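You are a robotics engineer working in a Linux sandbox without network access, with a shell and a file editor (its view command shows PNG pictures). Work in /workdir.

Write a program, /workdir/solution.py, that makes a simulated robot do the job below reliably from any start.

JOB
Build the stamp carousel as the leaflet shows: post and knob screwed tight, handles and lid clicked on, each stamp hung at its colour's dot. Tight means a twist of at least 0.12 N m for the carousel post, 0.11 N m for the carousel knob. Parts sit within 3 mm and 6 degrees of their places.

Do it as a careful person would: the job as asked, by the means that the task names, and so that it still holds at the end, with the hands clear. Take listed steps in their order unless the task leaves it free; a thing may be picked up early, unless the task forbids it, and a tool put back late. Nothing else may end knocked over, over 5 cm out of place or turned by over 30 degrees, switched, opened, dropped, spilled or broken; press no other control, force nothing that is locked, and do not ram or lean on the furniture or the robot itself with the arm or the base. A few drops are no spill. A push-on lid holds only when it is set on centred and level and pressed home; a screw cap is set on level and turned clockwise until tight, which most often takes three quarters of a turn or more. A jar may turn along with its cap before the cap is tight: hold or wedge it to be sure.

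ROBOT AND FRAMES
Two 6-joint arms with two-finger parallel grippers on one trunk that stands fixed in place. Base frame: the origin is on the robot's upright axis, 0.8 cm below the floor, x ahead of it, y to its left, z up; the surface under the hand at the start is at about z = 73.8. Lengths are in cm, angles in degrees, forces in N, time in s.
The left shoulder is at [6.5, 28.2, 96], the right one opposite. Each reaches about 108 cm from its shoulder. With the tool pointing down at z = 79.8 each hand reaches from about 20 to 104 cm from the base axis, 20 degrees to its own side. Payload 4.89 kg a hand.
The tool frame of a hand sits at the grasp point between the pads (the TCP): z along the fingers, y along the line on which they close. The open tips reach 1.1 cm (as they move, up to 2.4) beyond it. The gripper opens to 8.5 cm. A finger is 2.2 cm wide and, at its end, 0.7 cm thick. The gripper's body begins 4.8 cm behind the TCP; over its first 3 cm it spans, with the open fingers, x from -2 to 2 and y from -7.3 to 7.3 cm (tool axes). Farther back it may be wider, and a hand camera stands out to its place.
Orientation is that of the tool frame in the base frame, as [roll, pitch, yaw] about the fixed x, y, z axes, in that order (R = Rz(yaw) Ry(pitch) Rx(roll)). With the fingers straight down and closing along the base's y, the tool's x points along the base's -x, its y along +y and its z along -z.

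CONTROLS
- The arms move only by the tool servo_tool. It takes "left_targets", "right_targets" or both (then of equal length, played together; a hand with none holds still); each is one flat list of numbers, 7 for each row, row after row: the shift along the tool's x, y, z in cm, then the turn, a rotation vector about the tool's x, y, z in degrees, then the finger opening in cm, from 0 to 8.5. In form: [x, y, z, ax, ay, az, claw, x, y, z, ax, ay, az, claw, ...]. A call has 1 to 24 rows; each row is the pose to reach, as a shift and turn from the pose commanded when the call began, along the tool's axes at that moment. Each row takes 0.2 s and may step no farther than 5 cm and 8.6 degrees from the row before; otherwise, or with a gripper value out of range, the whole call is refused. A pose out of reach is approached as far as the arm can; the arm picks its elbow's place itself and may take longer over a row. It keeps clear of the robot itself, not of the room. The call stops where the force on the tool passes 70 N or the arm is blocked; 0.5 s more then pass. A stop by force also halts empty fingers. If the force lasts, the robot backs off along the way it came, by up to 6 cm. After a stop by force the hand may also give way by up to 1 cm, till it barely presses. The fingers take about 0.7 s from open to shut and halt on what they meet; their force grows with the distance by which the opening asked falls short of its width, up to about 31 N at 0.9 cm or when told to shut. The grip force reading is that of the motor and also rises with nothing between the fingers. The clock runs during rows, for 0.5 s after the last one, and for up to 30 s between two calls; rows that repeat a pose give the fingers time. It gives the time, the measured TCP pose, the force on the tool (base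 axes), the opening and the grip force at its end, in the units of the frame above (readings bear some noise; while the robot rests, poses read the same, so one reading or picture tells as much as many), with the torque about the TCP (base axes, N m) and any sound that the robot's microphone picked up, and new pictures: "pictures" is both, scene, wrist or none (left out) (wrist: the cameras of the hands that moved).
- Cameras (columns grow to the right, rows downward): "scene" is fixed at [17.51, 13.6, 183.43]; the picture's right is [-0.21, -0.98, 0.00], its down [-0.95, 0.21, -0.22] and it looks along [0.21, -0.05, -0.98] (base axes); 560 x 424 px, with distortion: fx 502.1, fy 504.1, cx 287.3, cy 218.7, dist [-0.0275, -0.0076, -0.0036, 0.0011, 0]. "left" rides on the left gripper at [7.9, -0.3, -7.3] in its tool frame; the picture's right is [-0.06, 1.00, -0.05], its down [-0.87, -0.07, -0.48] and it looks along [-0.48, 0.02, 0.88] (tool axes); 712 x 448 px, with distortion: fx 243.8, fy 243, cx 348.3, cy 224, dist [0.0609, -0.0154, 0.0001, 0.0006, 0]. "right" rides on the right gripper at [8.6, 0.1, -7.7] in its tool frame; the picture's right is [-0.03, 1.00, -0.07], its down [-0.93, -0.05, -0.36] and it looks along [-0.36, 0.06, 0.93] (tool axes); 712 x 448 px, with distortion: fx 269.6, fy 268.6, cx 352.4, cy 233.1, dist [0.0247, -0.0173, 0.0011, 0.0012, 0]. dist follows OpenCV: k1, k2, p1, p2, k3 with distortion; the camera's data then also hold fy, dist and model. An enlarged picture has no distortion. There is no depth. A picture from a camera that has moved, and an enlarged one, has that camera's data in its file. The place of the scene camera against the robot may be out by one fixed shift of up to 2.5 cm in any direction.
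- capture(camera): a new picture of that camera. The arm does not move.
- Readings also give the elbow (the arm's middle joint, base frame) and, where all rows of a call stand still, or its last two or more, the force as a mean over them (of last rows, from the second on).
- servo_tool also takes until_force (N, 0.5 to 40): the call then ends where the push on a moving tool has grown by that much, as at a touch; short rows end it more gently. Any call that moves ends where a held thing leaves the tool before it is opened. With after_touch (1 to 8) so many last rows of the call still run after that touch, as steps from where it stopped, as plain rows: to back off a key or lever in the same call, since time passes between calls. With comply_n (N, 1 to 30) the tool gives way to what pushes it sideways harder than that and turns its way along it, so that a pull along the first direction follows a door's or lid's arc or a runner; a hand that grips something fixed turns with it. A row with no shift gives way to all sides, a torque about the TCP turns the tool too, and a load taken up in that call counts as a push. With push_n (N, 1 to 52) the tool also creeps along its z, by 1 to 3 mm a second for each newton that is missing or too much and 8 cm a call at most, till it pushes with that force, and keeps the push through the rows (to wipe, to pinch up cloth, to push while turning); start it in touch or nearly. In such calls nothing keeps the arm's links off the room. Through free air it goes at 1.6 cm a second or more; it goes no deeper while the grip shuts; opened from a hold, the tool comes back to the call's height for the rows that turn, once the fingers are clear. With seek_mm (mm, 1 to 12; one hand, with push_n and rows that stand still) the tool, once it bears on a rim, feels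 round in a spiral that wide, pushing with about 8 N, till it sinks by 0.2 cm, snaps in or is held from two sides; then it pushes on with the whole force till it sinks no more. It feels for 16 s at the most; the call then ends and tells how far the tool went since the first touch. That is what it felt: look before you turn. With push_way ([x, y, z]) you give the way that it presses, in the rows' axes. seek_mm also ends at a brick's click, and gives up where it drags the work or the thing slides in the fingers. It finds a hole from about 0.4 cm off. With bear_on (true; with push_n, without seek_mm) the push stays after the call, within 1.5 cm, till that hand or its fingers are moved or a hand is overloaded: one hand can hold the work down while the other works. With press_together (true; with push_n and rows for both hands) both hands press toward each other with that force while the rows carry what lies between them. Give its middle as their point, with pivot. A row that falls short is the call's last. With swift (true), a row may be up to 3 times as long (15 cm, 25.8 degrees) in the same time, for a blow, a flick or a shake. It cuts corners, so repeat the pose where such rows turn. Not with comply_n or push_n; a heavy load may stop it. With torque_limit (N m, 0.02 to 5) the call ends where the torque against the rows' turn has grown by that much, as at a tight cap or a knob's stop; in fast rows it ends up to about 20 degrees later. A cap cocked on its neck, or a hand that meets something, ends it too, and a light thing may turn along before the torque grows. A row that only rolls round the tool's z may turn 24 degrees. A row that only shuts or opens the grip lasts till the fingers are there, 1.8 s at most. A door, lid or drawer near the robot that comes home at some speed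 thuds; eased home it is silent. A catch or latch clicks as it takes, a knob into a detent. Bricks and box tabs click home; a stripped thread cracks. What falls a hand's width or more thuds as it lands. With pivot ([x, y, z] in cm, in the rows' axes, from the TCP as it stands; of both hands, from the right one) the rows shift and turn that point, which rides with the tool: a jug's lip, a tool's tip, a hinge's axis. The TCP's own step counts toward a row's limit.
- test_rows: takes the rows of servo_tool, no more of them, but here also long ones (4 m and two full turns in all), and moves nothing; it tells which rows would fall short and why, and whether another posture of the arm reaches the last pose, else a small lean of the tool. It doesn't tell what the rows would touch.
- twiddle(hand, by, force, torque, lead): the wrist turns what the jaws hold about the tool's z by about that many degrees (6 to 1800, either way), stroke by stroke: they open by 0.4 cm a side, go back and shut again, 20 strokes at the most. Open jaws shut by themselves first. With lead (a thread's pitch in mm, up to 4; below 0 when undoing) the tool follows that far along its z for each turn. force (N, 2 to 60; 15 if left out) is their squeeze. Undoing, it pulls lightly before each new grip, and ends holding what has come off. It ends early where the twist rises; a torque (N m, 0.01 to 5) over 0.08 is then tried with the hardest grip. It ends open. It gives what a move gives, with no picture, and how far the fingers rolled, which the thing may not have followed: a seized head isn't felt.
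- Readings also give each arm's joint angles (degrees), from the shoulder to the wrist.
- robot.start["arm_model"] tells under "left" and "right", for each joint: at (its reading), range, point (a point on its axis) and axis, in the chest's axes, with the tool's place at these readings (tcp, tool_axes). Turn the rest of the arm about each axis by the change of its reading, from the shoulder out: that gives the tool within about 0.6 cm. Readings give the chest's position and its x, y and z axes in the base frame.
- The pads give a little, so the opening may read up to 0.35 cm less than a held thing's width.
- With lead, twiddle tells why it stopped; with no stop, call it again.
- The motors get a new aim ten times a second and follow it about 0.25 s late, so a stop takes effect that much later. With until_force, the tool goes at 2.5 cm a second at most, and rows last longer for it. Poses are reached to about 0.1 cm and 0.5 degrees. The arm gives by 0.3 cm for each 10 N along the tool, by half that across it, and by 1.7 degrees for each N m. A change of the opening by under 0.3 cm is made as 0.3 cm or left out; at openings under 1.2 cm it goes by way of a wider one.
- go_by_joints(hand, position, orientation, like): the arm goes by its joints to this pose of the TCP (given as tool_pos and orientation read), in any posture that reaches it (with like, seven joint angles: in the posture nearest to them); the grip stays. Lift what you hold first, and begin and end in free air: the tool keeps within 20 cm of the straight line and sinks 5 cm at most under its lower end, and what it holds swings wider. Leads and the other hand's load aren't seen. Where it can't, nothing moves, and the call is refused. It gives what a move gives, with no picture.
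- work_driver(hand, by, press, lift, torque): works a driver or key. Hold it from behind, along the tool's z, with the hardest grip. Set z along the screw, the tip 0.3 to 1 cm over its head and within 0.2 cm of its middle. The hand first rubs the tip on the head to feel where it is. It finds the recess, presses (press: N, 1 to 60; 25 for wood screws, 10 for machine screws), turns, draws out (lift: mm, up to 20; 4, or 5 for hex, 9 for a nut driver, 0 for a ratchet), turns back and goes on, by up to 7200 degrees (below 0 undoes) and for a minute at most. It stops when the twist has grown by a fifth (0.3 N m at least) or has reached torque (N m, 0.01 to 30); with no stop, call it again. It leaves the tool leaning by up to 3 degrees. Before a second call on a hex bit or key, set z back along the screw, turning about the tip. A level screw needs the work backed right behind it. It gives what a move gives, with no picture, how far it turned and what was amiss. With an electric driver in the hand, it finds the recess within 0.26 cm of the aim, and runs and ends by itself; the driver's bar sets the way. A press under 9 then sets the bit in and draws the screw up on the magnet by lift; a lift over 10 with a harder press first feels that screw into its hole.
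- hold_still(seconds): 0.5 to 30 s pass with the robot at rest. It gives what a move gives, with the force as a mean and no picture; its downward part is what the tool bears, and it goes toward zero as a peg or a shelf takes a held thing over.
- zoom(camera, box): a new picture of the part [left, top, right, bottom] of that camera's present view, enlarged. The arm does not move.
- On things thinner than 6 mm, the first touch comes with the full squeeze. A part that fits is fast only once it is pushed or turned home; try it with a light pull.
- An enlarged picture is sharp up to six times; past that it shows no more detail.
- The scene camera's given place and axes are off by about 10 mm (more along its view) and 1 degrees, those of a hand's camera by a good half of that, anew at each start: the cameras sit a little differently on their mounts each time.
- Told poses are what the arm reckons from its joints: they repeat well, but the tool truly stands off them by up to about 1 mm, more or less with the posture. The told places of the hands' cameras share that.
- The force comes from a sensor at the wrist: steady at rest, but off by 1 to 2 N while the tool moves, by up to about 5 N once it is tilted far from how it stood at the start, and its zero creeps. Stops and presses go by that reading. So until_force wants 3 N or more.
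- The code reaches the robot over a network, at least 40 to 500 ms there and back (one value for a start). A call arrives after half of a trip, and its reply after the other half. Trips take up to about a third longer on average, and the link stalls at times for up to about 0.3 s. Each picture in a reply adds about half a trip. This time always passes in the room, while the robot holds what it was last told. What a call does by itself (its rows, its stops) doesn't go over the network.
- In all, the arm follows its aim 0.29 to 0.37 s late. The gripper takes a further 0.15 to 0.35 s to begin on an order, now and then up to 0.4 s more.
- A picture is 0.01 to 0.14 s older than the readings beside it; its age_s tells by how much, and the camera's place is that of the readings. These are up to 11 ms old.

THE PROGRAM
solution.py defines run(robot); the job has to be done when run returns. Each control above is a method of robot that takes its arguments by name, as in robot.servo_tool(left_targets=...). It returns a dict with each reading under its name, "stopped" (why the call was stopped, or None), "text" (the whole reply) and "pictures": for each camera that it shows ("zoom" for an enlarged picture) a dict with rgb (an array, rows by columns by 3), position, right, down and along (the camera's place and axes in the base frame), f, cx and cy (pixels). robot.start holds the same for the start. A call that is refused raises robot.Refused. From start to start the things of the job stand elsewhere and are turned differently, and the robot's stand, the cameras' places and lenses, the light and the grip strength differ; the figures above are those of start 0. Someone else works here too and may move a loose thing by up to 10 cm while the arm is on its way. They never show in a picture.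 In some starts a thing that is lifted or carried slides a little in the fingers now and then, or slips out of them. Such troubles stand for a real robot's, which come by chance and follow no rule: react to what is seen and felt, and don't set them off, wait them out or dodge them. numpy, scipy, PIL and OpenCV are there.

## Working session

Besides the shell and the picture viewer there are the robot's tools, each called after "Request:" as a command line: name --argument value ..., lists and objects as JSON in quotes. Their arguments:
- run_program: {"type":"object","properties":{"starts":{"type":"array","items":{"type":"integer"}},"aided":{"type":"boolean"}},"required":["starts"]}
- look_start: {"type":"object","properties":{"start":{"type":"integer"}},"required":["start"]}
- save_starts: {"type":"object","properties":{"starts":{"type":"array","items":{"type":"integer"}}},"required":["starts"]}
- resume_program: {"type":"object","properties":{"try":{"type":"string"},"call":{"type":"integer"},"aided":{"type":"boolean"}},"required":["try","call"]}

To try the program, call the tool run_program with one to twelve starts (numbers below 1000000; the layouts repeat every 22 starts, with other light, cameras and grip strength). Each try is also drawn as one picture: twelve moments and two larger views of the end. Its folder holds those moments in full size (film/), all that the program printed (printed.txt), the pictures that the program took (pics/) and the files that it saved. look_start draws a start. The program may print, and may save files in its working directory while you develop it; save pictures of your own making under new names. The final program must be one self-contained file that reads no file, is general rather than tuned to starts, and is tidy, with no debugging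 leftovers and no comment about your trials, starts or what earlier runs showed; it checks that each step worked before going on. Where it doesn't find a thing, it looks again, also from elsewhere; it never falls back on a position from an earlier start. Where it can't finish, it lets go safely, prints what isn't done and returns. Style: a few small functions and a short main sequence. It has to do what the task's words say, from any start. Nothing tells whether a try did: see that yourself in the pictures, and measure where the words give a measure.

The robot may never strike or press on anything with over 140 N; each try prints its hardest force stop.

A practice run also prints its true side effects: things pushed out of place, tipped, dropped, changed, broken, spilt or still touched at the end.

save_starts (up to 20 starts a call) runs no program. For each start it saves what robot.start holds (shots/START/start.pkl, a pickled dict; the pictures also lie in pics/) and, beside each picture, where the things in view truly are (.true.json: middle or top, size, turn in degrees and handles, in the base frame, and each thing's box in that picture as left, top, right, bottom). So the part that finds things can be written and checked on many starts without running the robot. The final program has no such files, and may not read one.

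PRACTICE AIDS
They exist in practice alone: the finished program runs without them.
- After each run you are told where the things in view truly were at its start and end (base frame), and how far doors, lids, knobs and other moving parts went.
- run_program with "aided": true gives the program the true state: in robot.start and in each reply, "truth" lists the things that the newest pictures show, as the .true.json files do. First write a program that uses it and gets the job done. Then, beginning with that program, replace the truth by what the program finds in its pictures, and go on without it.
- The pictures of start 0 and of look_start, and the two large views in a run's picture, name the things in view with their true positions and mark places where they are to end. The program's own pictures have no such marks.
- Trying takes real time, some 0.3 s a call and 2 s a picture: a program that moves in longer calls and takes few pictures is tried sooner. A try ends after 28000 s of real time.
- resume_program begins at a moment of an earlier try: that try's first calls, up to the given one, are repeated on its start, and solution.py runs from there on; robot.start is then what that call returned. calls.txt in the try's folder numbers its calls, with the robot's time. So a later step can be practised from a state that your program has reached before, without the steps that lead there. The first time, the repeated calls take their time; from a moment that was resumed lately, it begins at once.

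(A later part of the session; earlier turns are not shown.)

View /workdir/tmp/m.png

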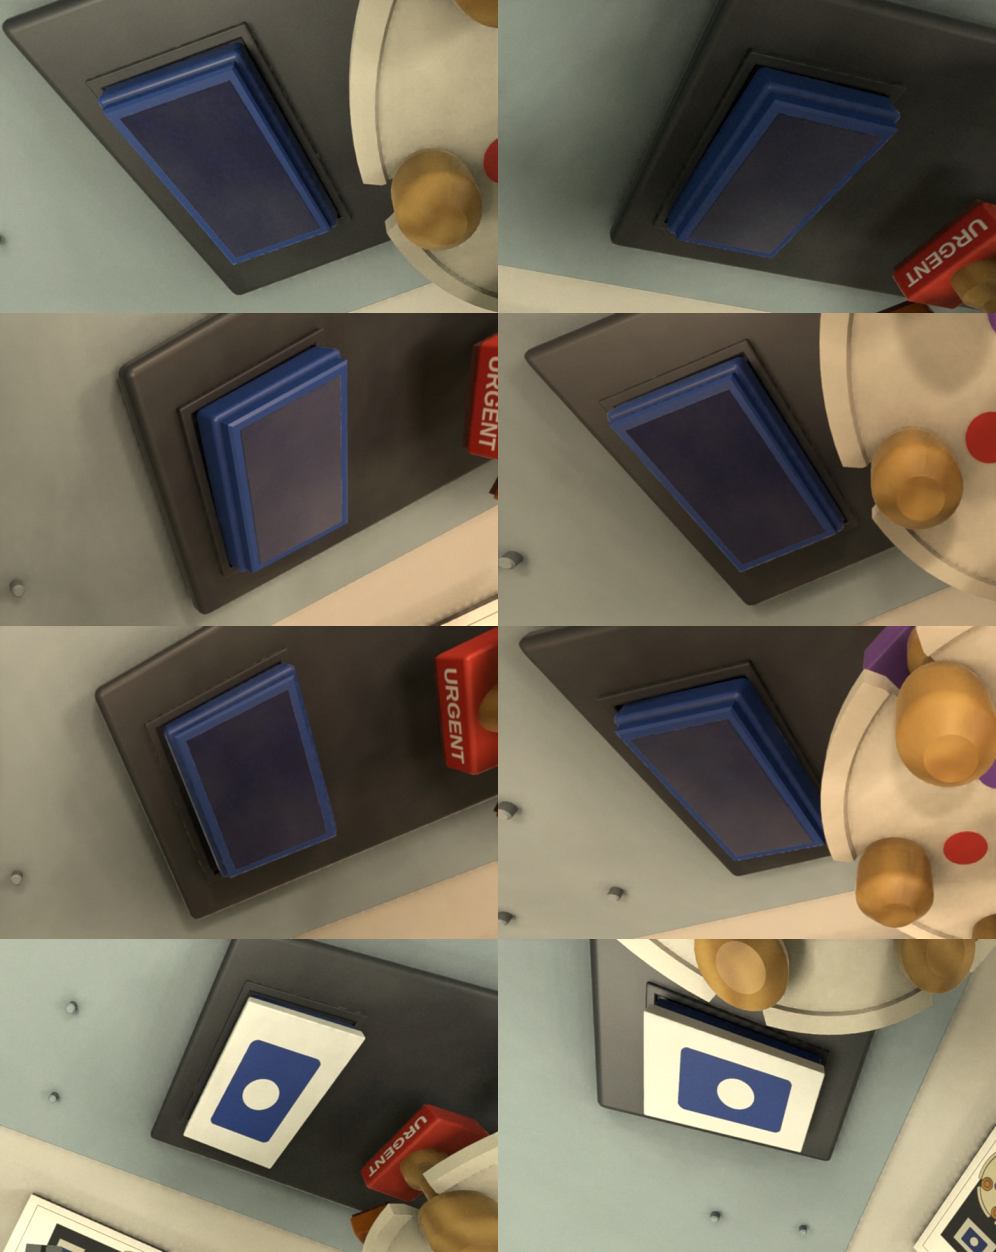

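```bash
cd /workdir && cat src/f_bench.py
```

```text
# ---------------------------------------------------------------- the bench

def lettering(picture, grid):
    """Gold lettering as it lies on a grid of points."""
    gold = blur(picture.sample(picture.rgb, grid) @ np.float32([1, 0.5, -1]), 1)
    return cv2.morphologyEx(gold, cv2.MORPH_TOPHAT, np.ones((13, 13)))


def logo_pixel(picture, logo, template):
    """Where a picture shows the middle of the logo."""
    match = cv2.matchTemplate(lettering(picture, lattice(logo, 3.8, 6, 0.04)), template, cv2.TM_CCOEFF_NORMED)
    i, j = np.add(np.unravel_index(match[1:-1, 1:-1].argmax(), match[1:-1, 1:-1].shape), 1)
    cuts = (i, match[i - 1:i + 2, j]), (j, match[i, j - 1:j + 2])
    peak = [k + (a - c) / (2 * (a - 2 * b + c)) for k, (a, b, c) in cuts]
    return picture.project(apply(logo, [*np.multiply(peak, 0.04) - 3, 0]))


def solve_mount(hand, logo, pictures, places):
    """Corrects the camera's place on the hand, and the logo's, so that all views meet; gives the typical miss."""
    start = logo[:3, 3].copy()

    def misses(x):
        hand.mount, logo[:3, 3] = hand.told_mount @ shift(*x[:3]) @ turn(*x[3:6]), start + x[6:]
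        seen = [(p.project(logo[:3, 3]) - place) / p.density / 0.02 for p, place in zip(pictures, places)]
        return np.concatenate([*seen, x[:6] / 0.4, x[6:] / 1.5])

    solution = least_squares(misses, least_squares(misses, np.zeros(9)).x, loss="soft_l1").x
    return 0.02 * np.median(np.abs(misses(solution)[:-9]))


class Bench:
    """The two hands and all that is known of the things before them."""

    def __init__(self, robot):
        self.hands = self.left, self.right = Hand(robot, "left"), Hand(robot, "right")
        self.base, self.mat, self.parts, self.busy = Part("base", BASE), Part("mat", MAT), [], self.left
        self.random = np.random.default_rng(0)

    def __getitem__(self, name):
        return next(part for part in self.parts if part.name == name)

    def scenery(self, *without):
        return Scenery([part for part in self.parts if part.local is not None and part not in without], self.mat)

    def start_afresh(self):
        for hand in self.hands:
            hand.tried, hand.heard = [], ""

    def clicked(self):
        return any("snap" in hand.heard for hand in self.hands)

    def hand_for(self, point):
        return min(self.hands, key=lambda hand: abs(norm((point - hand.shoulder)[:2]) - 52) - 10 * (hand is self.busy))

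    def park(self):
        self.travel(self.busy, self.busy.parking)

    def travel(self, hand, goal):
        """Takes a hand and its load to a pose by the lowest clear way, once the other hand has made room."""
        if hand is not self.busy:
            self.park()
            self.busy = hand
        scenery, balls = self.scenery(hand.load and hand.load.part), hand.gripper_balls(max(hand.width, hand.claw))
        if hand.load:
            skin = apply(inv(hand.pose), hand.load.part.skin)
            balls = np.vstack([balls, np.insert(skin[::1 + len(skin) // 200], 3, 0, 1)])
        ways = sorted(itertools.product((0, 2, 4, 7, 10, 13, 16, 20, 25, 32, 40), (0, 10, 20)),
                      key=lambda way: way[0] + way[1] / 3)
        for margin, (rise, bow) in itertools.product((1.4, 0.1), ways):
            poses = np.array(hand.route(goal, min(hand.pose[2, 3], goal[2, 3]) + rise, bow))
            from_ends = np.minimum(stride(poses, hand.pose, 2), stride(poses, goal, 2))
            needed = np.interp(from_ends, [0.6, 1, 3], [-3, 0.05, margin])
            if np.all(scenery.clearance(hand.balls(poses, balls)) > needed):
                return hand.glide(poses)
        raise NoWay(f"no clear way for the {hand.side} hand")

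    def views(self, hand, point, distances, yaws, slants=(25, 40)):
        """Poses from which a hand sees a point, and the directions from which they do."""
        out = heading(point - hand.shoulder)
        ways = [apply(turn(z=angle + self.random.uniform(0, 30)) @ turn(y=slant), UP)
                for angle in range(0, 360, 30) for slant in slants]
        views = [(hand.viewpoint(point, point + distance * way, out + yaw, aside), way)
                 for way, distance, yaw, aside in itertools.product(ways, distances, yaws, (-0.5, 0.5))]
        return map(np.array, zip(*views))

    def best_view(self, hand, poses, costs):
        """Goes to the cheapest of the poses that is clear, and tells which it was."""
        scenery, balls, costs = self.scenery(), hand.gripper_balls(hand.claw), costs + hand.strain(poses)
        for k in np.argsort(costs)[:np.isfinite(costs).sum()]:
            if poses[k][2, 3] > self.mat.pose[2, 3] + 4 and scenery.clearance(hand.balls(poses[k:k + 1], balls)) > 1.45:
                with suppress(NoWay):
                    self.travel(hand, poses[k])
                    return k
        raise Trouble(f"the {hand.side} hand finds no place to look from")

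    def look(self, part, size, hand=None, point=None):
        """Two pictures of a part from different sides."""
        point = part.centre if point is None else point
        hand, scenery, skin = hand or self.hand_for(point), self.scenery(part), self.random.choice(part.skin, 40)
        poses, ways = self.views(hand, point, np.add(max(22, 1.2 * size), (0, 10)), (-50, 0, 50), (25, 40, 56))
        hidden = {way: scenery.hides(skin, point + 25 * np.array(way)).mean() for way in set(map(tuple, ways))}
        costs = np.array([(20 if part.kind in STAMPS.values() else 5) * hidden[tuple(way)] for way in ways])
        costs += norm(poses[:, :3, 3] - point, axis=1) / 12 + 1.5 * (ways[:, 2] < 0.7)
        pictures = []
        for _ in range(2):
            k = self.best_view(hand, poses, costs + stride(hand.pose, poses, 2) / 40)
            pictures.append(hand.photo(point, size))
            costs += np.interp(np.degrees(np.arccos(0.999 * ways @ ways[k])), [15, 30, 48], [20, 3, 0])
        return pictures

    def calibrate(self, hand, logo):
        """Finds where a camera truly sits on its hand, from many views of the logo on the base."""
        point = logo[:3, 3]
        poses, ways = self.views(hand, point, [30], [0])
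        self.best_view(hand, poses, 3 * ways[:, 0])
        pictures, grid = [hand.photo(point, 12)], lattice(logo, 3, 5, 0.04)
        point[:] = grid.reshape(-1, 3)[cv2.blur(lettering(pictures[0], grid), (130, 20)).argmax()]
        places = [pictures[0].project(point)]
        for yaw, count in ((-70, 5), (0, 2), (70, 6)):
            poses, _ = self.views(hand, point, (22, 25, 28, 44), [yaw])
            for _ in range(count):
                self.best_view(hand, poses, self.random.uniform(0, 15, len(poses)))
                pictures.append(hand.photo(point, 10))
                eye, ray = pictures[0].eye, pictures[0].rays(places[0])
                middle = eye + ray * (point[2] - eye[2]) / ray[2]
                template = lettering(pictures[0], lattice(shift(*middle - point) @ logo, 0.8, 3, 0.04))
                places[1:] = [logo_pixel(picture, logo, template) for picture in pictures[1:]]
                miss = solve_mount(hand, logo, pictures, places)
        debug("calibrated", hand.side, miss, point, (inv(hand.told_mount) @ hand.mount)[:3, 3])  #DEBUG
        if miss > 0.06:
            raise Trouble(f"the views of the {hand.side} camera do not agree")

    def shoot(self, hand, eye, point, size):
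        """A picture of a point from an eye; both are given from the base, toward the hand's own side."""
        eye, point = apply(self.base.pose, np.multiply([eye, point], [1, hand.sign, 1]))
        self.travel(hand, hand.pose_at(hand.posture(hand.viewpoint(point, eye))[0]))
        return hand.photo(point, size)

    def spot_base(self):
        """Finds the base roughly from high above; all about it counts as taken until it has been seen."""
        for hand in self.hands:
            hand.glide(hand.route(hand.parking, 105))
        hand = self.busy
        for ahead in (48, 66, 84):
            middle = np.array([ahead, 10, TABLE + BASE_HEIGHT])
            eye = [20 + ahead / 4, 10 + 8 * hand.sign, 126] + self.random.uniform(-3, 3, 3)
            hand.glide(hand.route(hand.viewpoint(middle, eye), 112))
            self.base.pose = find_base(hand.photo(middle, 65), middle)
            if self.base.pose is not None:
                break
        else:
            raise Trouble("the base is not to be seen")
        self.mat.pose = self.base.place(UNDER_BASE)
        unseen = Kind([Box(0, 70, 10, 27, at=shift(21)), Box(44, 90, 10.5, 10.5)])
        self.parts = [self.base, Part("unseen", unseen, pose=self.base.pose)]

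    def get_ready(self):
        """Calibrates the cameras and finds the base, the leaflet, the mat and the parts."""
        self.spot_base()
        base, logo, of_base, of_leaflet = self.base, self.base.place(LOGO), [], []
        for hand in self.hands:
            self.calibrate(hand, logo)
            of_base += self.look(base, 28, hand)
            around = apply(base.pose, lattice(shift(-12, 0, -BASE_HEIGHT), 3, 14, 0.5))
            hand.mat_hue = np.median(np.vstack([p.sample(p.hues, around)[p.shows(around)] for p in of_base[-2:]]), 0)
            of_leaflet.append(self.shoot(hand, (-10, 10, 42), (26, 0, 10), 46))
        guesses = [base.at(logo @ turn(z=yaw) @ inv(LOGO)) for yaw in range(-9, 10, 3)]
        scores = [fit(guess, of_base, None, (1, 1, 0, 0, 0, 10, 0.03), 0.7) for guess in guesses]
        score, best = max(zip(scores, guesses), key=first)
        debug("base", score, best.size, best.pose[:3, 3], turn_of(best.pose))  #DEBUG
        if score < 0.35:
            raise Trouble("the base does not look as it should")
        base.pose, base.size, self.mat.size = best.pose, best.size, best.size
        self.mat.pose = base.place(UNDER_BASE)
        self.parts = [base, find_leaflet(of_leaflet, base), *[Part(name, kind, base.size) for name, kind in KIT]]
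        self.survey()

    def survey(self):
        """Looks over the whole bench and finds all loose parts anew."""
        pictures = [self.shoot(hand, self.random.uniform(-3, 3, 3) + (x, y, 43), (ahead, 26, -1), 38)
                    for hand in sorted(self.hands, key=lambda hand: hand is not self.busy)
                    for x, y, ahead in ((-24, 12, -12), (-4, 12, 10), (-4, 36, 10), (-24, 36, -12))]
        loose = [part for part in self.parts if part.kind.grips and not part.host]
        known = [part.at(part.pose) for part in loose if part.local is not None]
        for part in loose:
            part.pose = None
        fit(self.mat, pictures, self.scenery(), FLAT, 1.5)
        if fit(self.base.at(self.base.pose), pictures, self.scenery(self.base), FLAT) < 0.35:
            for found in search(self.base, pictures, Scenery([self["leaflet"]], self.mat)):
                self.base.pose = found.pose
        for kind in dict.fromkeys(part.kind for part in loose):
            alike, hunches = ([part for part in parts if part.kind is kind] for parts in (loose, known))
            for part, found in zip(alike, search(alike[0], pictures, self.scenery(), len(alike), hunches)):
                part.pose = found.pose
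                debug("survey", part.name, found.score, part.centre, tilt_of(part.pose))  #DEBUG

    def find(self, part, pictures):
        """Finds a part in pictures of the place where it should be, and tells whether it is there."""
        others = [other for other in self.parts if other.kind is part.kind and other is not part
                  and other.local is not None and all(picture.shows(other.centre) for picture in pictures)]
        scenery = self.scenery(part, *others)
        seen = search(part, pictures, scenery, 1 + len(others)) if part.kind.grips else []
        seen.sort(key=lambda found: part.off(found.pose)[0])
        guesses = [part, nudged(part, pictures), *seen[:1]]
        score, best = max((refit(guess, pictures, scenery) for guess in guesses), key=first)
        debug("find", part.name, score, best.centre, tilt_of(best.pose), "moved", part.off(best.pose), truth(best))  #DEBUG
        level_score, level = likeliest([levelled(guess, pictures, scenery) for guess in (*guesses[:2], best)], 1.1)
        if level_score > score * np.interp(tilt_of(best.pose), [2, 4, 9, 15, 30], [0, 0.85, 0.95, 1, 1.2]):
            if tilt_of(best.pose) > 3: debug("levelled", level_score, level.centre, truth(level))  #DEBUG
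            score, best = max(score, level_score), level
        elif not part.kind.period:
            best.pose = best.pose @ turn(z=heading(best.pose[2]))
        if score < part.kind.convincing:
            return False
        part.pose = best.pose
        for found in seen:
            if others and not overlap(found, part):
                others.sort(key=lambda other: other.off(found.pose)[0])
                others.pop(0).pose = found.pose
        for other in others:
            other.pose = None if overlap(other, part) else other.pose
        return True

    def locate(self, part, hand=None, point=None):
        """Finds a part exactly: where it was, else round about there, else anywhere on the bench."""
        close = min(2 * part.kind.radius + 4, 19)
        if part.local is not None:
            if self.find(part, self.look(part, close, hand, point)):
                return
            if self.find(part, self.look(part, 32)) and self.find(part, self.look(part, close)):
                return
        self.survey()
        if part.local is None or not self.find(part, self.look(part, close)):
            part.pose = part.pose if part.host or part is self.base else None
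            raise Lost(f"the {part.name} is not to be found")
```

```bash
cd /workdir && cat src/d_vision.py
```

```text
# ---------------------------------------------------------------- seeing

# How far a fit may shift (cm), turn (degrees) and resize a part.
FREE, UPRIGHT, FLAT = (1, 1, 1, 10, 10, 10, 0), (1, 1, 1, 0, 0, 10, 0), (1, 1, 0, 0, 0, 10, 0)
SLIDING = (1, 0.05, 1, 0.2, 10, 0.2, 0)


def camera_pose(shot):
    pose = shift(*shot["position"])
    pose[:3, :3] = Rotation.from_matrix(np.column_stack([shot[k] for k in ("right", "down", "along")])).as_matrix()
    return pose


def blur(image, sigma):
    return cv2.GaussianBlur(image, (0, 0), sigma)


def pixels(image, places, border=cv2.BORDER_CONSTANT):
    return cv2.remap(image, places.astype(np.float32), None, cv2.INTER_LINEAR, borderMode=border)


class Picture:
    """An enlarged picture of a hand camera, of something at a given distance."""

    def __init__(self, shot, hand, distance):
        self.rgb, self.f, self.middle = shot["rgb"], shot["f"], np.array([shot["cx"], shot["cy"]])
        self.hand, self.tool, self.width = hand, camera_pose(shot) @ inv(hand.told_mount), hand.width
        self.density, self.likenesses = self.f / distance, {}

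    @cached_property
    def log(self):
        return blur(np.log(self.rgb + np.float32(25)), 1)

    @property
    def hues(self):
        return np.log(blur(self.rgb + np.float32(6), 1)) @ np.float32([[1, 0, 0], [-1, -1, 1], [0, 1, 0]])

    @cached_property
    def grain(self):
        """The direction of the edges as a doubled angle, of length 1 where they are clear."""
        sigma = max(1.0, 0.06 * self.density)
        down, right = np.gradient(blur(self.log, sigma) * np.float32(sigma), axis=(0, 1))
        field = np.dstack([(down ** 2 - right ** 2).sum(-1), -2 * (down * right).sum(-1)])
        strength = norm(field, axis=-1)
        nearby = cv2.dilate(strength, np.ones((2 * int(2 * sigma) + 1,) * 2))
        return field / (0.75 * strength + 0.25 * nearby + 0.02 ** 2)[..., None]

    @property
    def pose(self):
        return self.tool @ self.hand.mount

    @property
    def eye(self):
        return self.pose[:3, 3]

    def project(self, points):
        pose = self.pose
        local = (points - pose[:3, 3]) @ pose[:3, :3]
        return self.middle + self.f * local[..., :2] / np.maximum(local[..., 2:], 0.1)

    def rays(self, places):
        return unit(np.insert((places - self.middle) / self.f, 2, 1, -1) @ self.pose[:3, :3].T)

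    def sample(self, image, points):
        return pixels(image, self.project(points), cv2.BORDER_REPLICATE)

    def likeness(self, colour):
        """How much each pixel looks like a colour, from 0 to 255."""
        if colour not in self.likenesses:
            hue = np.tanh(np.float32(COLOURS[colour]))
            spread = np.float32([0.08 + 0.12 * abs(hue[0]), 0.11 + 0.13 * abs(hue[0]) + 0.15 * abs(hue[1]), 0.38])
            misfit = (((np.tanh(self.hues - self.hand.mat_hue) - hue) / spread) ** 2).sum(-1)
            self.likenesses[colour] = np.uint8(255 / (1 + (misfit / 4) ** 2))
        return self.likenesses[colour]

    def shows(self, points, scenery=None):
        """Which points are in the picture and behind neither the fingers nor the scenery."""
        places = self.project(points)
        seen = np.all((places > 3) & (places < np.subtract(self.rgb.shape[1::-1], 4)), -1)
        if scenery:
            balls = finger_balls(self.width)
            centres, sights = apply(self.tool, balls[:, :3]) - self.eye, points - self.eye
            along = np.minimum(unit(sights) @ centres.T, norm(sights, axis=1)[:, None])
            misses = (centres ** 2).sum(1) + along ** 2 - 2 * along * (unit(sights) @ centres.T)
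            seen &= np.all(misses > (balls[:, 3] + 0.1) ** 2, 1) & ~scenery.hides(points, self.eye)
        return seen

    def support(self, edges, shifts=np.zeros((1, 3))):
        """How well each of the edges, shifted each way, runs along an edge of the picture."""
        places, middle = self.project(edges[:, :3]), edges[:, :3].mean(0)
        right, down = unit(self.project(edges[:, :3] + 0.01 * edges[:, 3:]) - places).T
        field = pixels(self.grain, places + (self.project(middle + shifts) - self.project(middle))[:, None])
        return field[..., 0] * (right ** 2 - down ** 2) + field[..., 1] * 2 * right * down

    def tint(self, part, shifts=np.zeros((1, 3)), scenery=None):
        """How well the colours agree with those of a part that is shifted each way."""
        frame, tints = part.frame, []
        for colour, points in part.kind.colours(frame).items():
            points = apply(frame, points.reshape(-1, 3))
            if len(points := points[self.shows(points, scenery)] if scenery else points):
                likeness = pixels(self.likeness(colour), self.project(points + shifts[:, None]))
                tints.append(likeness.mean(1) / 255 + 0.02)
        return np.prod(tints, 0) ** (1 / len(tints)) if tints else [0.5]

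    def edges_of(self, part, scenery):
        edges = placed(part.frame, part.kind.edges(apply(inv(part.frame), self.eye)))
        return edges[self.shows(edges[:, :3], scenery)]

    def offsets(self, edges, reach):
        """For each edge point: the point, the way across the edge, how far off it is seen and how clearly."""
        points = edges[:, :3]
        across = unit(np.cross(edges[:, 3:], points - self.eye))
        pixel = norm(points.mean(0) - self.eye) / self.f
        span = max(2, reach / pixel)
        steps = np.arange(-int(span) - 2, int(span) + 3)
        lines = points[:, None] + across[:, None] * pixel * steps[:, None]
        profile = np.mean([self.sample(self.log, lines + k * pixel * edges[:, None, 3:]) for k in (-2, 0, 2)], 0)
        slope = norm(profile[:, 2:] - profile[:, :-2], axis=-1)
        a, b, c = slope[:, :-2], slope[:, 1:-1], slope[:, 2:]
        merit = ((b > a) & (b >= c)) * b / (b + 0.15) * np.exp(-(steps[2:-2] / span) ** 2)
        best = np.arange(len(points)), merit.argmax(1)
        a, b, c = a[best], b[best], c[best]
        offset = steps[2:-2][best[1]] + np.clip((a - c) / (2 * (a - 2 * b + c) - 1e-9), -0.5, 0.5)
        return np.column_stack([points, across, offset * pixel, (merit[best] > 0) * b ** 2 / (b ** 2 + 0.06 ** 2)])


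def agreement(part, pictures, scenery):
    """How well the pictures bear out a part's place, from 0 to 1."""
    scores, weights = [0.0], [5.0]
    for picture in pictures:
        edges = picture.edges_of(part, scenery)
        if len(edges):
            scores.append(picture.support(edges).mean() * picture.tint(part, scenery=scenery)[0])
            weights.append(len(edges))
    return np.average(scores, weights=weights)


def fit(part, pictures, scenery, give=FREE, reach=0.35, axes=LEVEL):
    """Moves a part until its edges lie on those in the pictures, and tells how well they agree."""
    moved, stiffness = np.zeros(7), np.diag(0.03 / (np.array(give) + 1e-6)) ** 2
    for k, limit in enumerate(np.geomspace(reach, 0.05, 9)):
        if k % 5 == 0:
            outlines = {picture: placed(inv(part.frame), picture.edges_of(part, scenery)) for picture in pictures}
        seen = [picture.offsets(placed(part.frame, edges), limit) for picture, edges in outlines.items() if len(edges)]
        if not seen:
            return 0.0
        points, across, offset, clearness = np.split(np.vstack(seen), [3, 6, 7], 1)
        centre, basis = part.centre, axes[:3, :3]
        effect = np.column_stack([across @ basis, np.radians(np.cross(points - centre, across)) @ basis,
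                                  ((points - centre) * across).sum(1)])
        step = np.zeros(7)
        for _ in range(5):
            weighted = effect * clearness / (1 + ((offset - effect @ step[:, None]) * 4 / limit) ** 2)
            step = np.linalg.solve(weighted.T @ effect + stiffness, weighted.T @ offset[:, 0] - stiffness @ moved)
        moved += step
        part.size *= 1 + step[6]
        part.pose = shift(*centre + basis @ step[:3]) @ turn(*basis @ step[3:6]) @ shift(*-part.centre) @ part.pose
    return agreement(part, pictures, scenery)


def resting(part, spot, attitude):
    """The pose of a part that lies in an attitude with its middle over a spot."""
    turned = part.at(attitude)
    return shift(*spot - [*turned.centre[:2], turned.skin[:, 2].min()]) @ attitude


def likely_spots(part, pictures, scenery, count):
    """The spots on the bench that have the colours of a part, lying as it does, and some edges about them."""
    places = scenery.spots[:, None] + part.centre[2] * UP
    colours = part.kind.colours(part.pose)
    spreads = [max(0.4, 0.7 * norm(apply(part.frame, points)[..., :2], axis=-1).mean()) for points in colours.values()]
    total, views = np.zeros((2, len(places), 1))
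    for picture in pictures:
        def around(image, spread):
            return pixels(blur(cv2.pyrDown(image), spread * picture.density / 2), picture.project(places) / 2)
        tints = [around((picture.likeness(colour) / np.float32(255)) ** 2, spread) + 1e-9
                 for colour, spread in zip(colours, spreads)]
        tint = np.exp(0.4 * np.average(np.log(tints), 0, [points.size for points in colours.values()]))
        total += picture.shows(places) * tint * np.sqrt(around(norm(picture.grain, axis=-1), max(spreads)))
        views += picture.shows(places)
    merit, chosen = np.ravel(total / (views + 0.3) * (views > 1)), []
    least = 0.4 * merit.max()
    while len(chosen) < count and merit.max() > least:
        chosen.append(scenery.spots[merit.argmax()])
        merit[np.abs(scenery.spots - chosen[-1]).max(1) < 1.2] = 0
    return chosen


def best_near(part, spot, poses, pictures):
    """The best match, and its pose, among some poses that are moved to about a spot."""
    shifts = lattice(LEVEL, 1, 1, 0.2).reshape(-1, 3)
    scores = np.zeros((len(poses), len(shifts)))
    pictures = [picture for picture in pictures if picture.shows(spot)]
    for (k, pose), picture in itertools.product(enumerate(poses), pictures):
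        guess = part.at(shift(*spot) @ pose)
        edges = placed(guess.frame, part.kind.sketch(apply(inv(guess.frame), picture.eye)))
        scores[k] += (picture.support(edges, shifts).mean(1) + 0.1) * picture.tint(guess, shifts)
    k, j = np.unravel_index(scores.argmax(), scores.shape)
    return scores[k, j] / (len(pictures) + 0.2), part.at(shift(*spot + shifts[j]) @ poses[k])


def yaws_of(kind, attitude):
    """The turns about the upright that make a part look different when it lies in an attitude."""
    period = 360 if abs(attitude[2, 2]) < 0.99 else max(1, kind.period)
    return [turn(z=yaw) for yaw in np.arange(0, period, min(15, 50 / kind.radius))]


def nudged(part, pictures):
    """The best match for a part that has been turned, or has sunk or shifted a little."""
    poses = [shift(z=rise) @ yaw @ shift(*-part.centre) @ part.pose
             for yaw in yaws_of(part.kind, part.pose) for rise in (-0.6, -0.3, 0, 0.3)]
    return best_near(part, part.centre, poses, pictures)[1]


def levelled(part, pictures, scenery):
    """How convincing the fit is that is found with a part stood level, and that fit."""
    level = part.at(about(part.centre, swing(part.pose[:3, 2], UP)) @ part.pose)
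    return fit(level, pictures, scenery, UPRIGHT, 0.2), level


def refit(part, pictures, scenery, enough=1.0):
    """How convincing the best fit is that is found from a part's pose, leant in several ways, and that fit."""
    pictures, fits = [picture for picture in pictures if picture.shows(part.centre)], []
    for lean in (0 * UP, *circle(12, 0, 4)):
        guess = part.at(about(part.centre, turn(*lean)) @ part.pose)
        fit(guess, pictures, scenery, (1, 1, 0.1 if any(lean) else 0.01, 0.5, 0.5, 10, 0))
        fits.append((fit(guess, pictures, scenery, reach=0.2) * scenery.plausibility(guess), guess))
        guess.score = fits[-1][0]  #DEBUG
        if fits[-1][0] > enough or fits[0][0] < 0.08:
            break
    return max(fits, key=first)


def search(part, pictures, scenery, count=1, hunches=()):
    """Up to so many of such parts as the pictures show, the most convincing first."""
    kind, fits = part.kind, [refit(hunch, pictures, scenery, 0.33) for hunch in hunches]
    for rest in kind.rests:
        poses = yaws_of(kind, rest) @ resting(part, 0 * UP, rest)
        spots = likely_spots(part.at(poses[0]), pictures, scenery, 8 * count + 300 // len(poses))
        guesses = ranked(best_near(part, spot, poses, pictures) for spot in spots)
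        fits += [refit(guess, pictures, scenery, 0.33) for guess in list(apart(guesses, scenery))[:count + 2]]
    search.last, search.all = list(apart(ranked(fits, 0.05), scenery)), fits  #DEBUG
    return list(apart(ranked(fits, kind.convincing), scenery))[:count]


def first(pair):
    return pair[0]


def likeliest(scored, margin):
    """The first of some scored things, unless another one scores so many times as high."""
    expected, *others = scored
    return max([expected, *[other for other in others if other[0] > margin * expected[0]]], key=first)


def ranked(scored, least=0.0):
    return [thing for score, thing in sorted(scored, key=first, reverse=True) if score > least]


def apart(guesses, scenery):
    """Those guesses that take up the room neither of an earlier one nor of a known thing."""
    taken = list(scenery.parts)
    for guess in guesses:
        if not any(overlap(guess, other) for other in taken):
            taken.append(guess)
            yield guess


def overlap(part, other):
    """Whether a good share of a part would be inside another."""
    if norm(part.centre - other.centre) > part.kind.radius + other.kind.radius:
        return False
    core = apply(inv(other.frame), part.centre + 0.9 * (part.skin - part.centre))
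    return np.any([solid.holds(core) for solid in other.kind.solids], 0).mean() > 0.15


def find_base(picture, middle):
    """Roughly where the base lies: the dark rectangle of its size, if there is one."""
    grid = lattice(shift(*middle), 45, 55, 0.2)
    grey = cv2.medianBlur(picture.sample(picture.rgb, grid).max(-1), 5)
    found = []
    for level in np.geomspace(15, 120, 25):
        dark = cv2.morphologyEx(np.uint8(grey < level), cv2.MORPH_CLOSE, np.ones((3, 3)))
        for outline in cv2.findContours(dark, cv2.RETR_LIST, cv2.CHAIN_APPROX_SIMPLE)[0]:
            (column, row), (a, b), angle = cv2.minAreaRect(outline)
            if abs(max(a, b) * 0.2 - 24) < 3 and abs(min(a, b) * 0.2 - 13) < 2.2:
                found.append((cv2.contourArea(outline) / a / b, int(row), int(column), 90 * (b > a) - angle))
    if not found or max(found)[0] < 0.75:
        return None
    _, row, column, yaw = max(found)
    return shift(*grid[row, column]) @ turn(z=(yaw + 90) % 180 - 90)


def triangulate(one, other):
    """The points of the features that two pictures have in common."""
    (spots_a, looks_a), (spots_b, looks_b) = (cv2.SIFT_create(contrastThreshold=0.02).detectAndCompute(p.rgb, None)
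                                              for p in (one, other))
    pairs = cv2.BFMatcher(crossCheck=True).match(looks_a, looks_b)
    a = one.rays(np.array([spots_a[pair.queryIdx].pt for pair in pairs]))
    b = other.rays(np.array([spots_b[pair.trainIdx].pt for pair in pairs]))
    normal, gap = np.cross(a, b), other.eye - one.eye
    depth = (np.cross(gap, b) * normal).sum(1) / (normal ** 2).sum(1)
    return (one.eye + a * depth[:, None])[np.abs(unit(normal) @ gap) < 0.3]


def find_leaflet(pictures, base):
    """The leaflet on its stand: first the plane of its print, then its outline in that plane."""
    points = apply(inv(base.pose), triangulate(*pictures))
    points = points[np.all((points > [8, -45, 0]) & (points < [60, 45, 35]), 1)]
    if len(points) < 25:
        raise Trouble("the leaflet is not to be seen")
    triples = np.random.default_rng(0).choice(points, (300, 3))
    points = max((points[np.abs((points - a) @ unit(np.cross(b - a, c - a))) < 0.3]
                  for a, b, c in triples if norm(np.cross(b - a, c - a)) > 1), key=len)
    normal = np.linalg.svd(points - points.mean(0), full_matrices=False)[2][2]
    normal *= np.sign(normal[0])
    board = shift(*points.mean(0)) @ turn(z=heading(normal)) @ turn(y=-np.degrees(np.arcsin(normal[2])))
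    foot = (0.4 - BASE_HEIGHT - MAT_HEIGHT - board[2, 3]) / board[2, 2]
    right, left = np.quantile(apply(inv(board), points)[:, 1], [0.02, 0.98])
    guesses = [Part("sheet", SHEET, size, base.pose @ board @ shift(0, aside, foot))
               for aside in np.linspace(left - 20, right + 20, 11) for size in (0.94, 0.98, 1.02, 1.06)]
    sheet = max(guesses, key=lambda guess: fit(guess, pictures, None, (1, 1, 1, 0.5, 0.5, 1, 0.02), 0.7))
    debug("leaflet", fit(sheet, pictures, None), sheet.size, (inv(base.pose @ board @ shift(z=foot)) @ sheet.pose)[:3, 3])  #DEBUG
    return Part("leaflet", STAND, sheet.size, sheet.pose)


class Scenery:
    """The mat, the table and some of the things on them, as they stand now."""

    def __init__(self, parts, mat):
        self.parts, self.mat = parts, mat
        pegs = apply(mat.frame, MAT.skin[MAT.skin[:, 2] > 0.1])
        self.tree = cKDTree(np.vstack([pegs, *[part.skin for part in parts]]), balanced_tree=False)

    def inside_mat(self, points):
        return (MAT.solids[0].half - np.abs(apply(inv(self.mat.frame), points)))[..., :2].min(-1)

    def floor(self, points):
        return self.mat.pose[2, 3] - MAT_HEIGHT * (self.inside_mat(points) < -0.5)

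    def distance(self, points, limit):
        return np.minimum(self.tree.query(points, distance_upper_bound=limit)[0], limit)

    def from_shirt(self, points):
        return norm(apply(inv(self.mat.pose), points) - [17, -59.5, -3], axis=-1) - 12.7

    def headroom(self, points):
        """How far points are from what is round the bench; the shirt is soft, so fingertips may brush it."""
        x, y, z = np.moveaxis(apply(inv(self.mat.pose), points), -1, 0)
        walls, desk = np.minimum(59 - x, y + 85.5), np.maximum(75 - y, z - 20)
        shelf, chest = np.maximum(18.5 - x, 74 - 0.28 * x - z), np.maximum(points[..., 0] - 16.5, points[..., 2] - 97)
        return np.min([walls, desk, shelf, chest, np.maximum(self.from_shirt(points), 0.9)], 0)

    def clearance(self, balls):
        """How far each set of balls stays from the things, the room and, counted threefold, the floor."""
        centres, radii = balls[..., :3], balls[..., 3]
        gaps = np.minimum(3 * (centres[..., 2] - radii - self.floor(centres)), self.headroom(centres) - radii)
        for some, limit in ((radii <= 1, 2.5), (radii > 1, 7.5)):
            gaps[some] = np.minimum(gaps[some], self.distance(centres[some], limit) - radii[some])
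        return gaps.min(-1)

    def hides(self, points, eye):
        rays = points[:, None] + unit(eye - points)[:, None] * np.arange(0.6, 21, 0.35)[:, None]
        return np.any(self.distance(rays, 0.3) < 0.22, 1)

    def plausibility(self, part):
        """1 for a part that stands on something; less if it is overturned, sunk into the floor or afloat."""
        skin = part.skin
        sunk = np.quantile(self.mat.pose[2, 3] - MAT_HEIGHT * (self.inside_mat(skin) < 0.3) - skin[:, 2], 0.995)
        afloat = min((skin[:, 2] - self.floor(skin)).min(), self.distance(skin, 1).min())
        return np.interp(tilt_of(part.pose), [30, 90, 130], [1, 0.9, 0.75]) / (1 + (max(sunk, afloat, 0) / 0.5) ** 4)

    @cached_property
    def spots(self):
        """Free places where something may lie: on the table, the mat, the base and the disc."""
        spots = lattice(self.mat.pose @ shift(6), 36, 62, 0.65).reshape(-1, 3)
        spots[:, 2] = self.floor(spots)
        for part in self.parts:
            local = apply(inv(part.frame), spots)
            if part.kind is STAND:
                spots = spots[(local[:, 0] < 0) | (np.abs(local[:, 1]) > 20)]
            elif part.kind in (BASE, DISC):
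                inside, top = (-0.5, 0) if part.kind is BASE else (0.2, 0.47)
                over = local[part.kind.solids[0].holds(local * [1, 1, 0] + inside * UP)]
                spots = np.vstack([spots, apply(part.frame, over * [1, 1, 0] + top * UP)])
        return spots[self.distance(spots + 0.9 * UP, 1) > 0.5]
```

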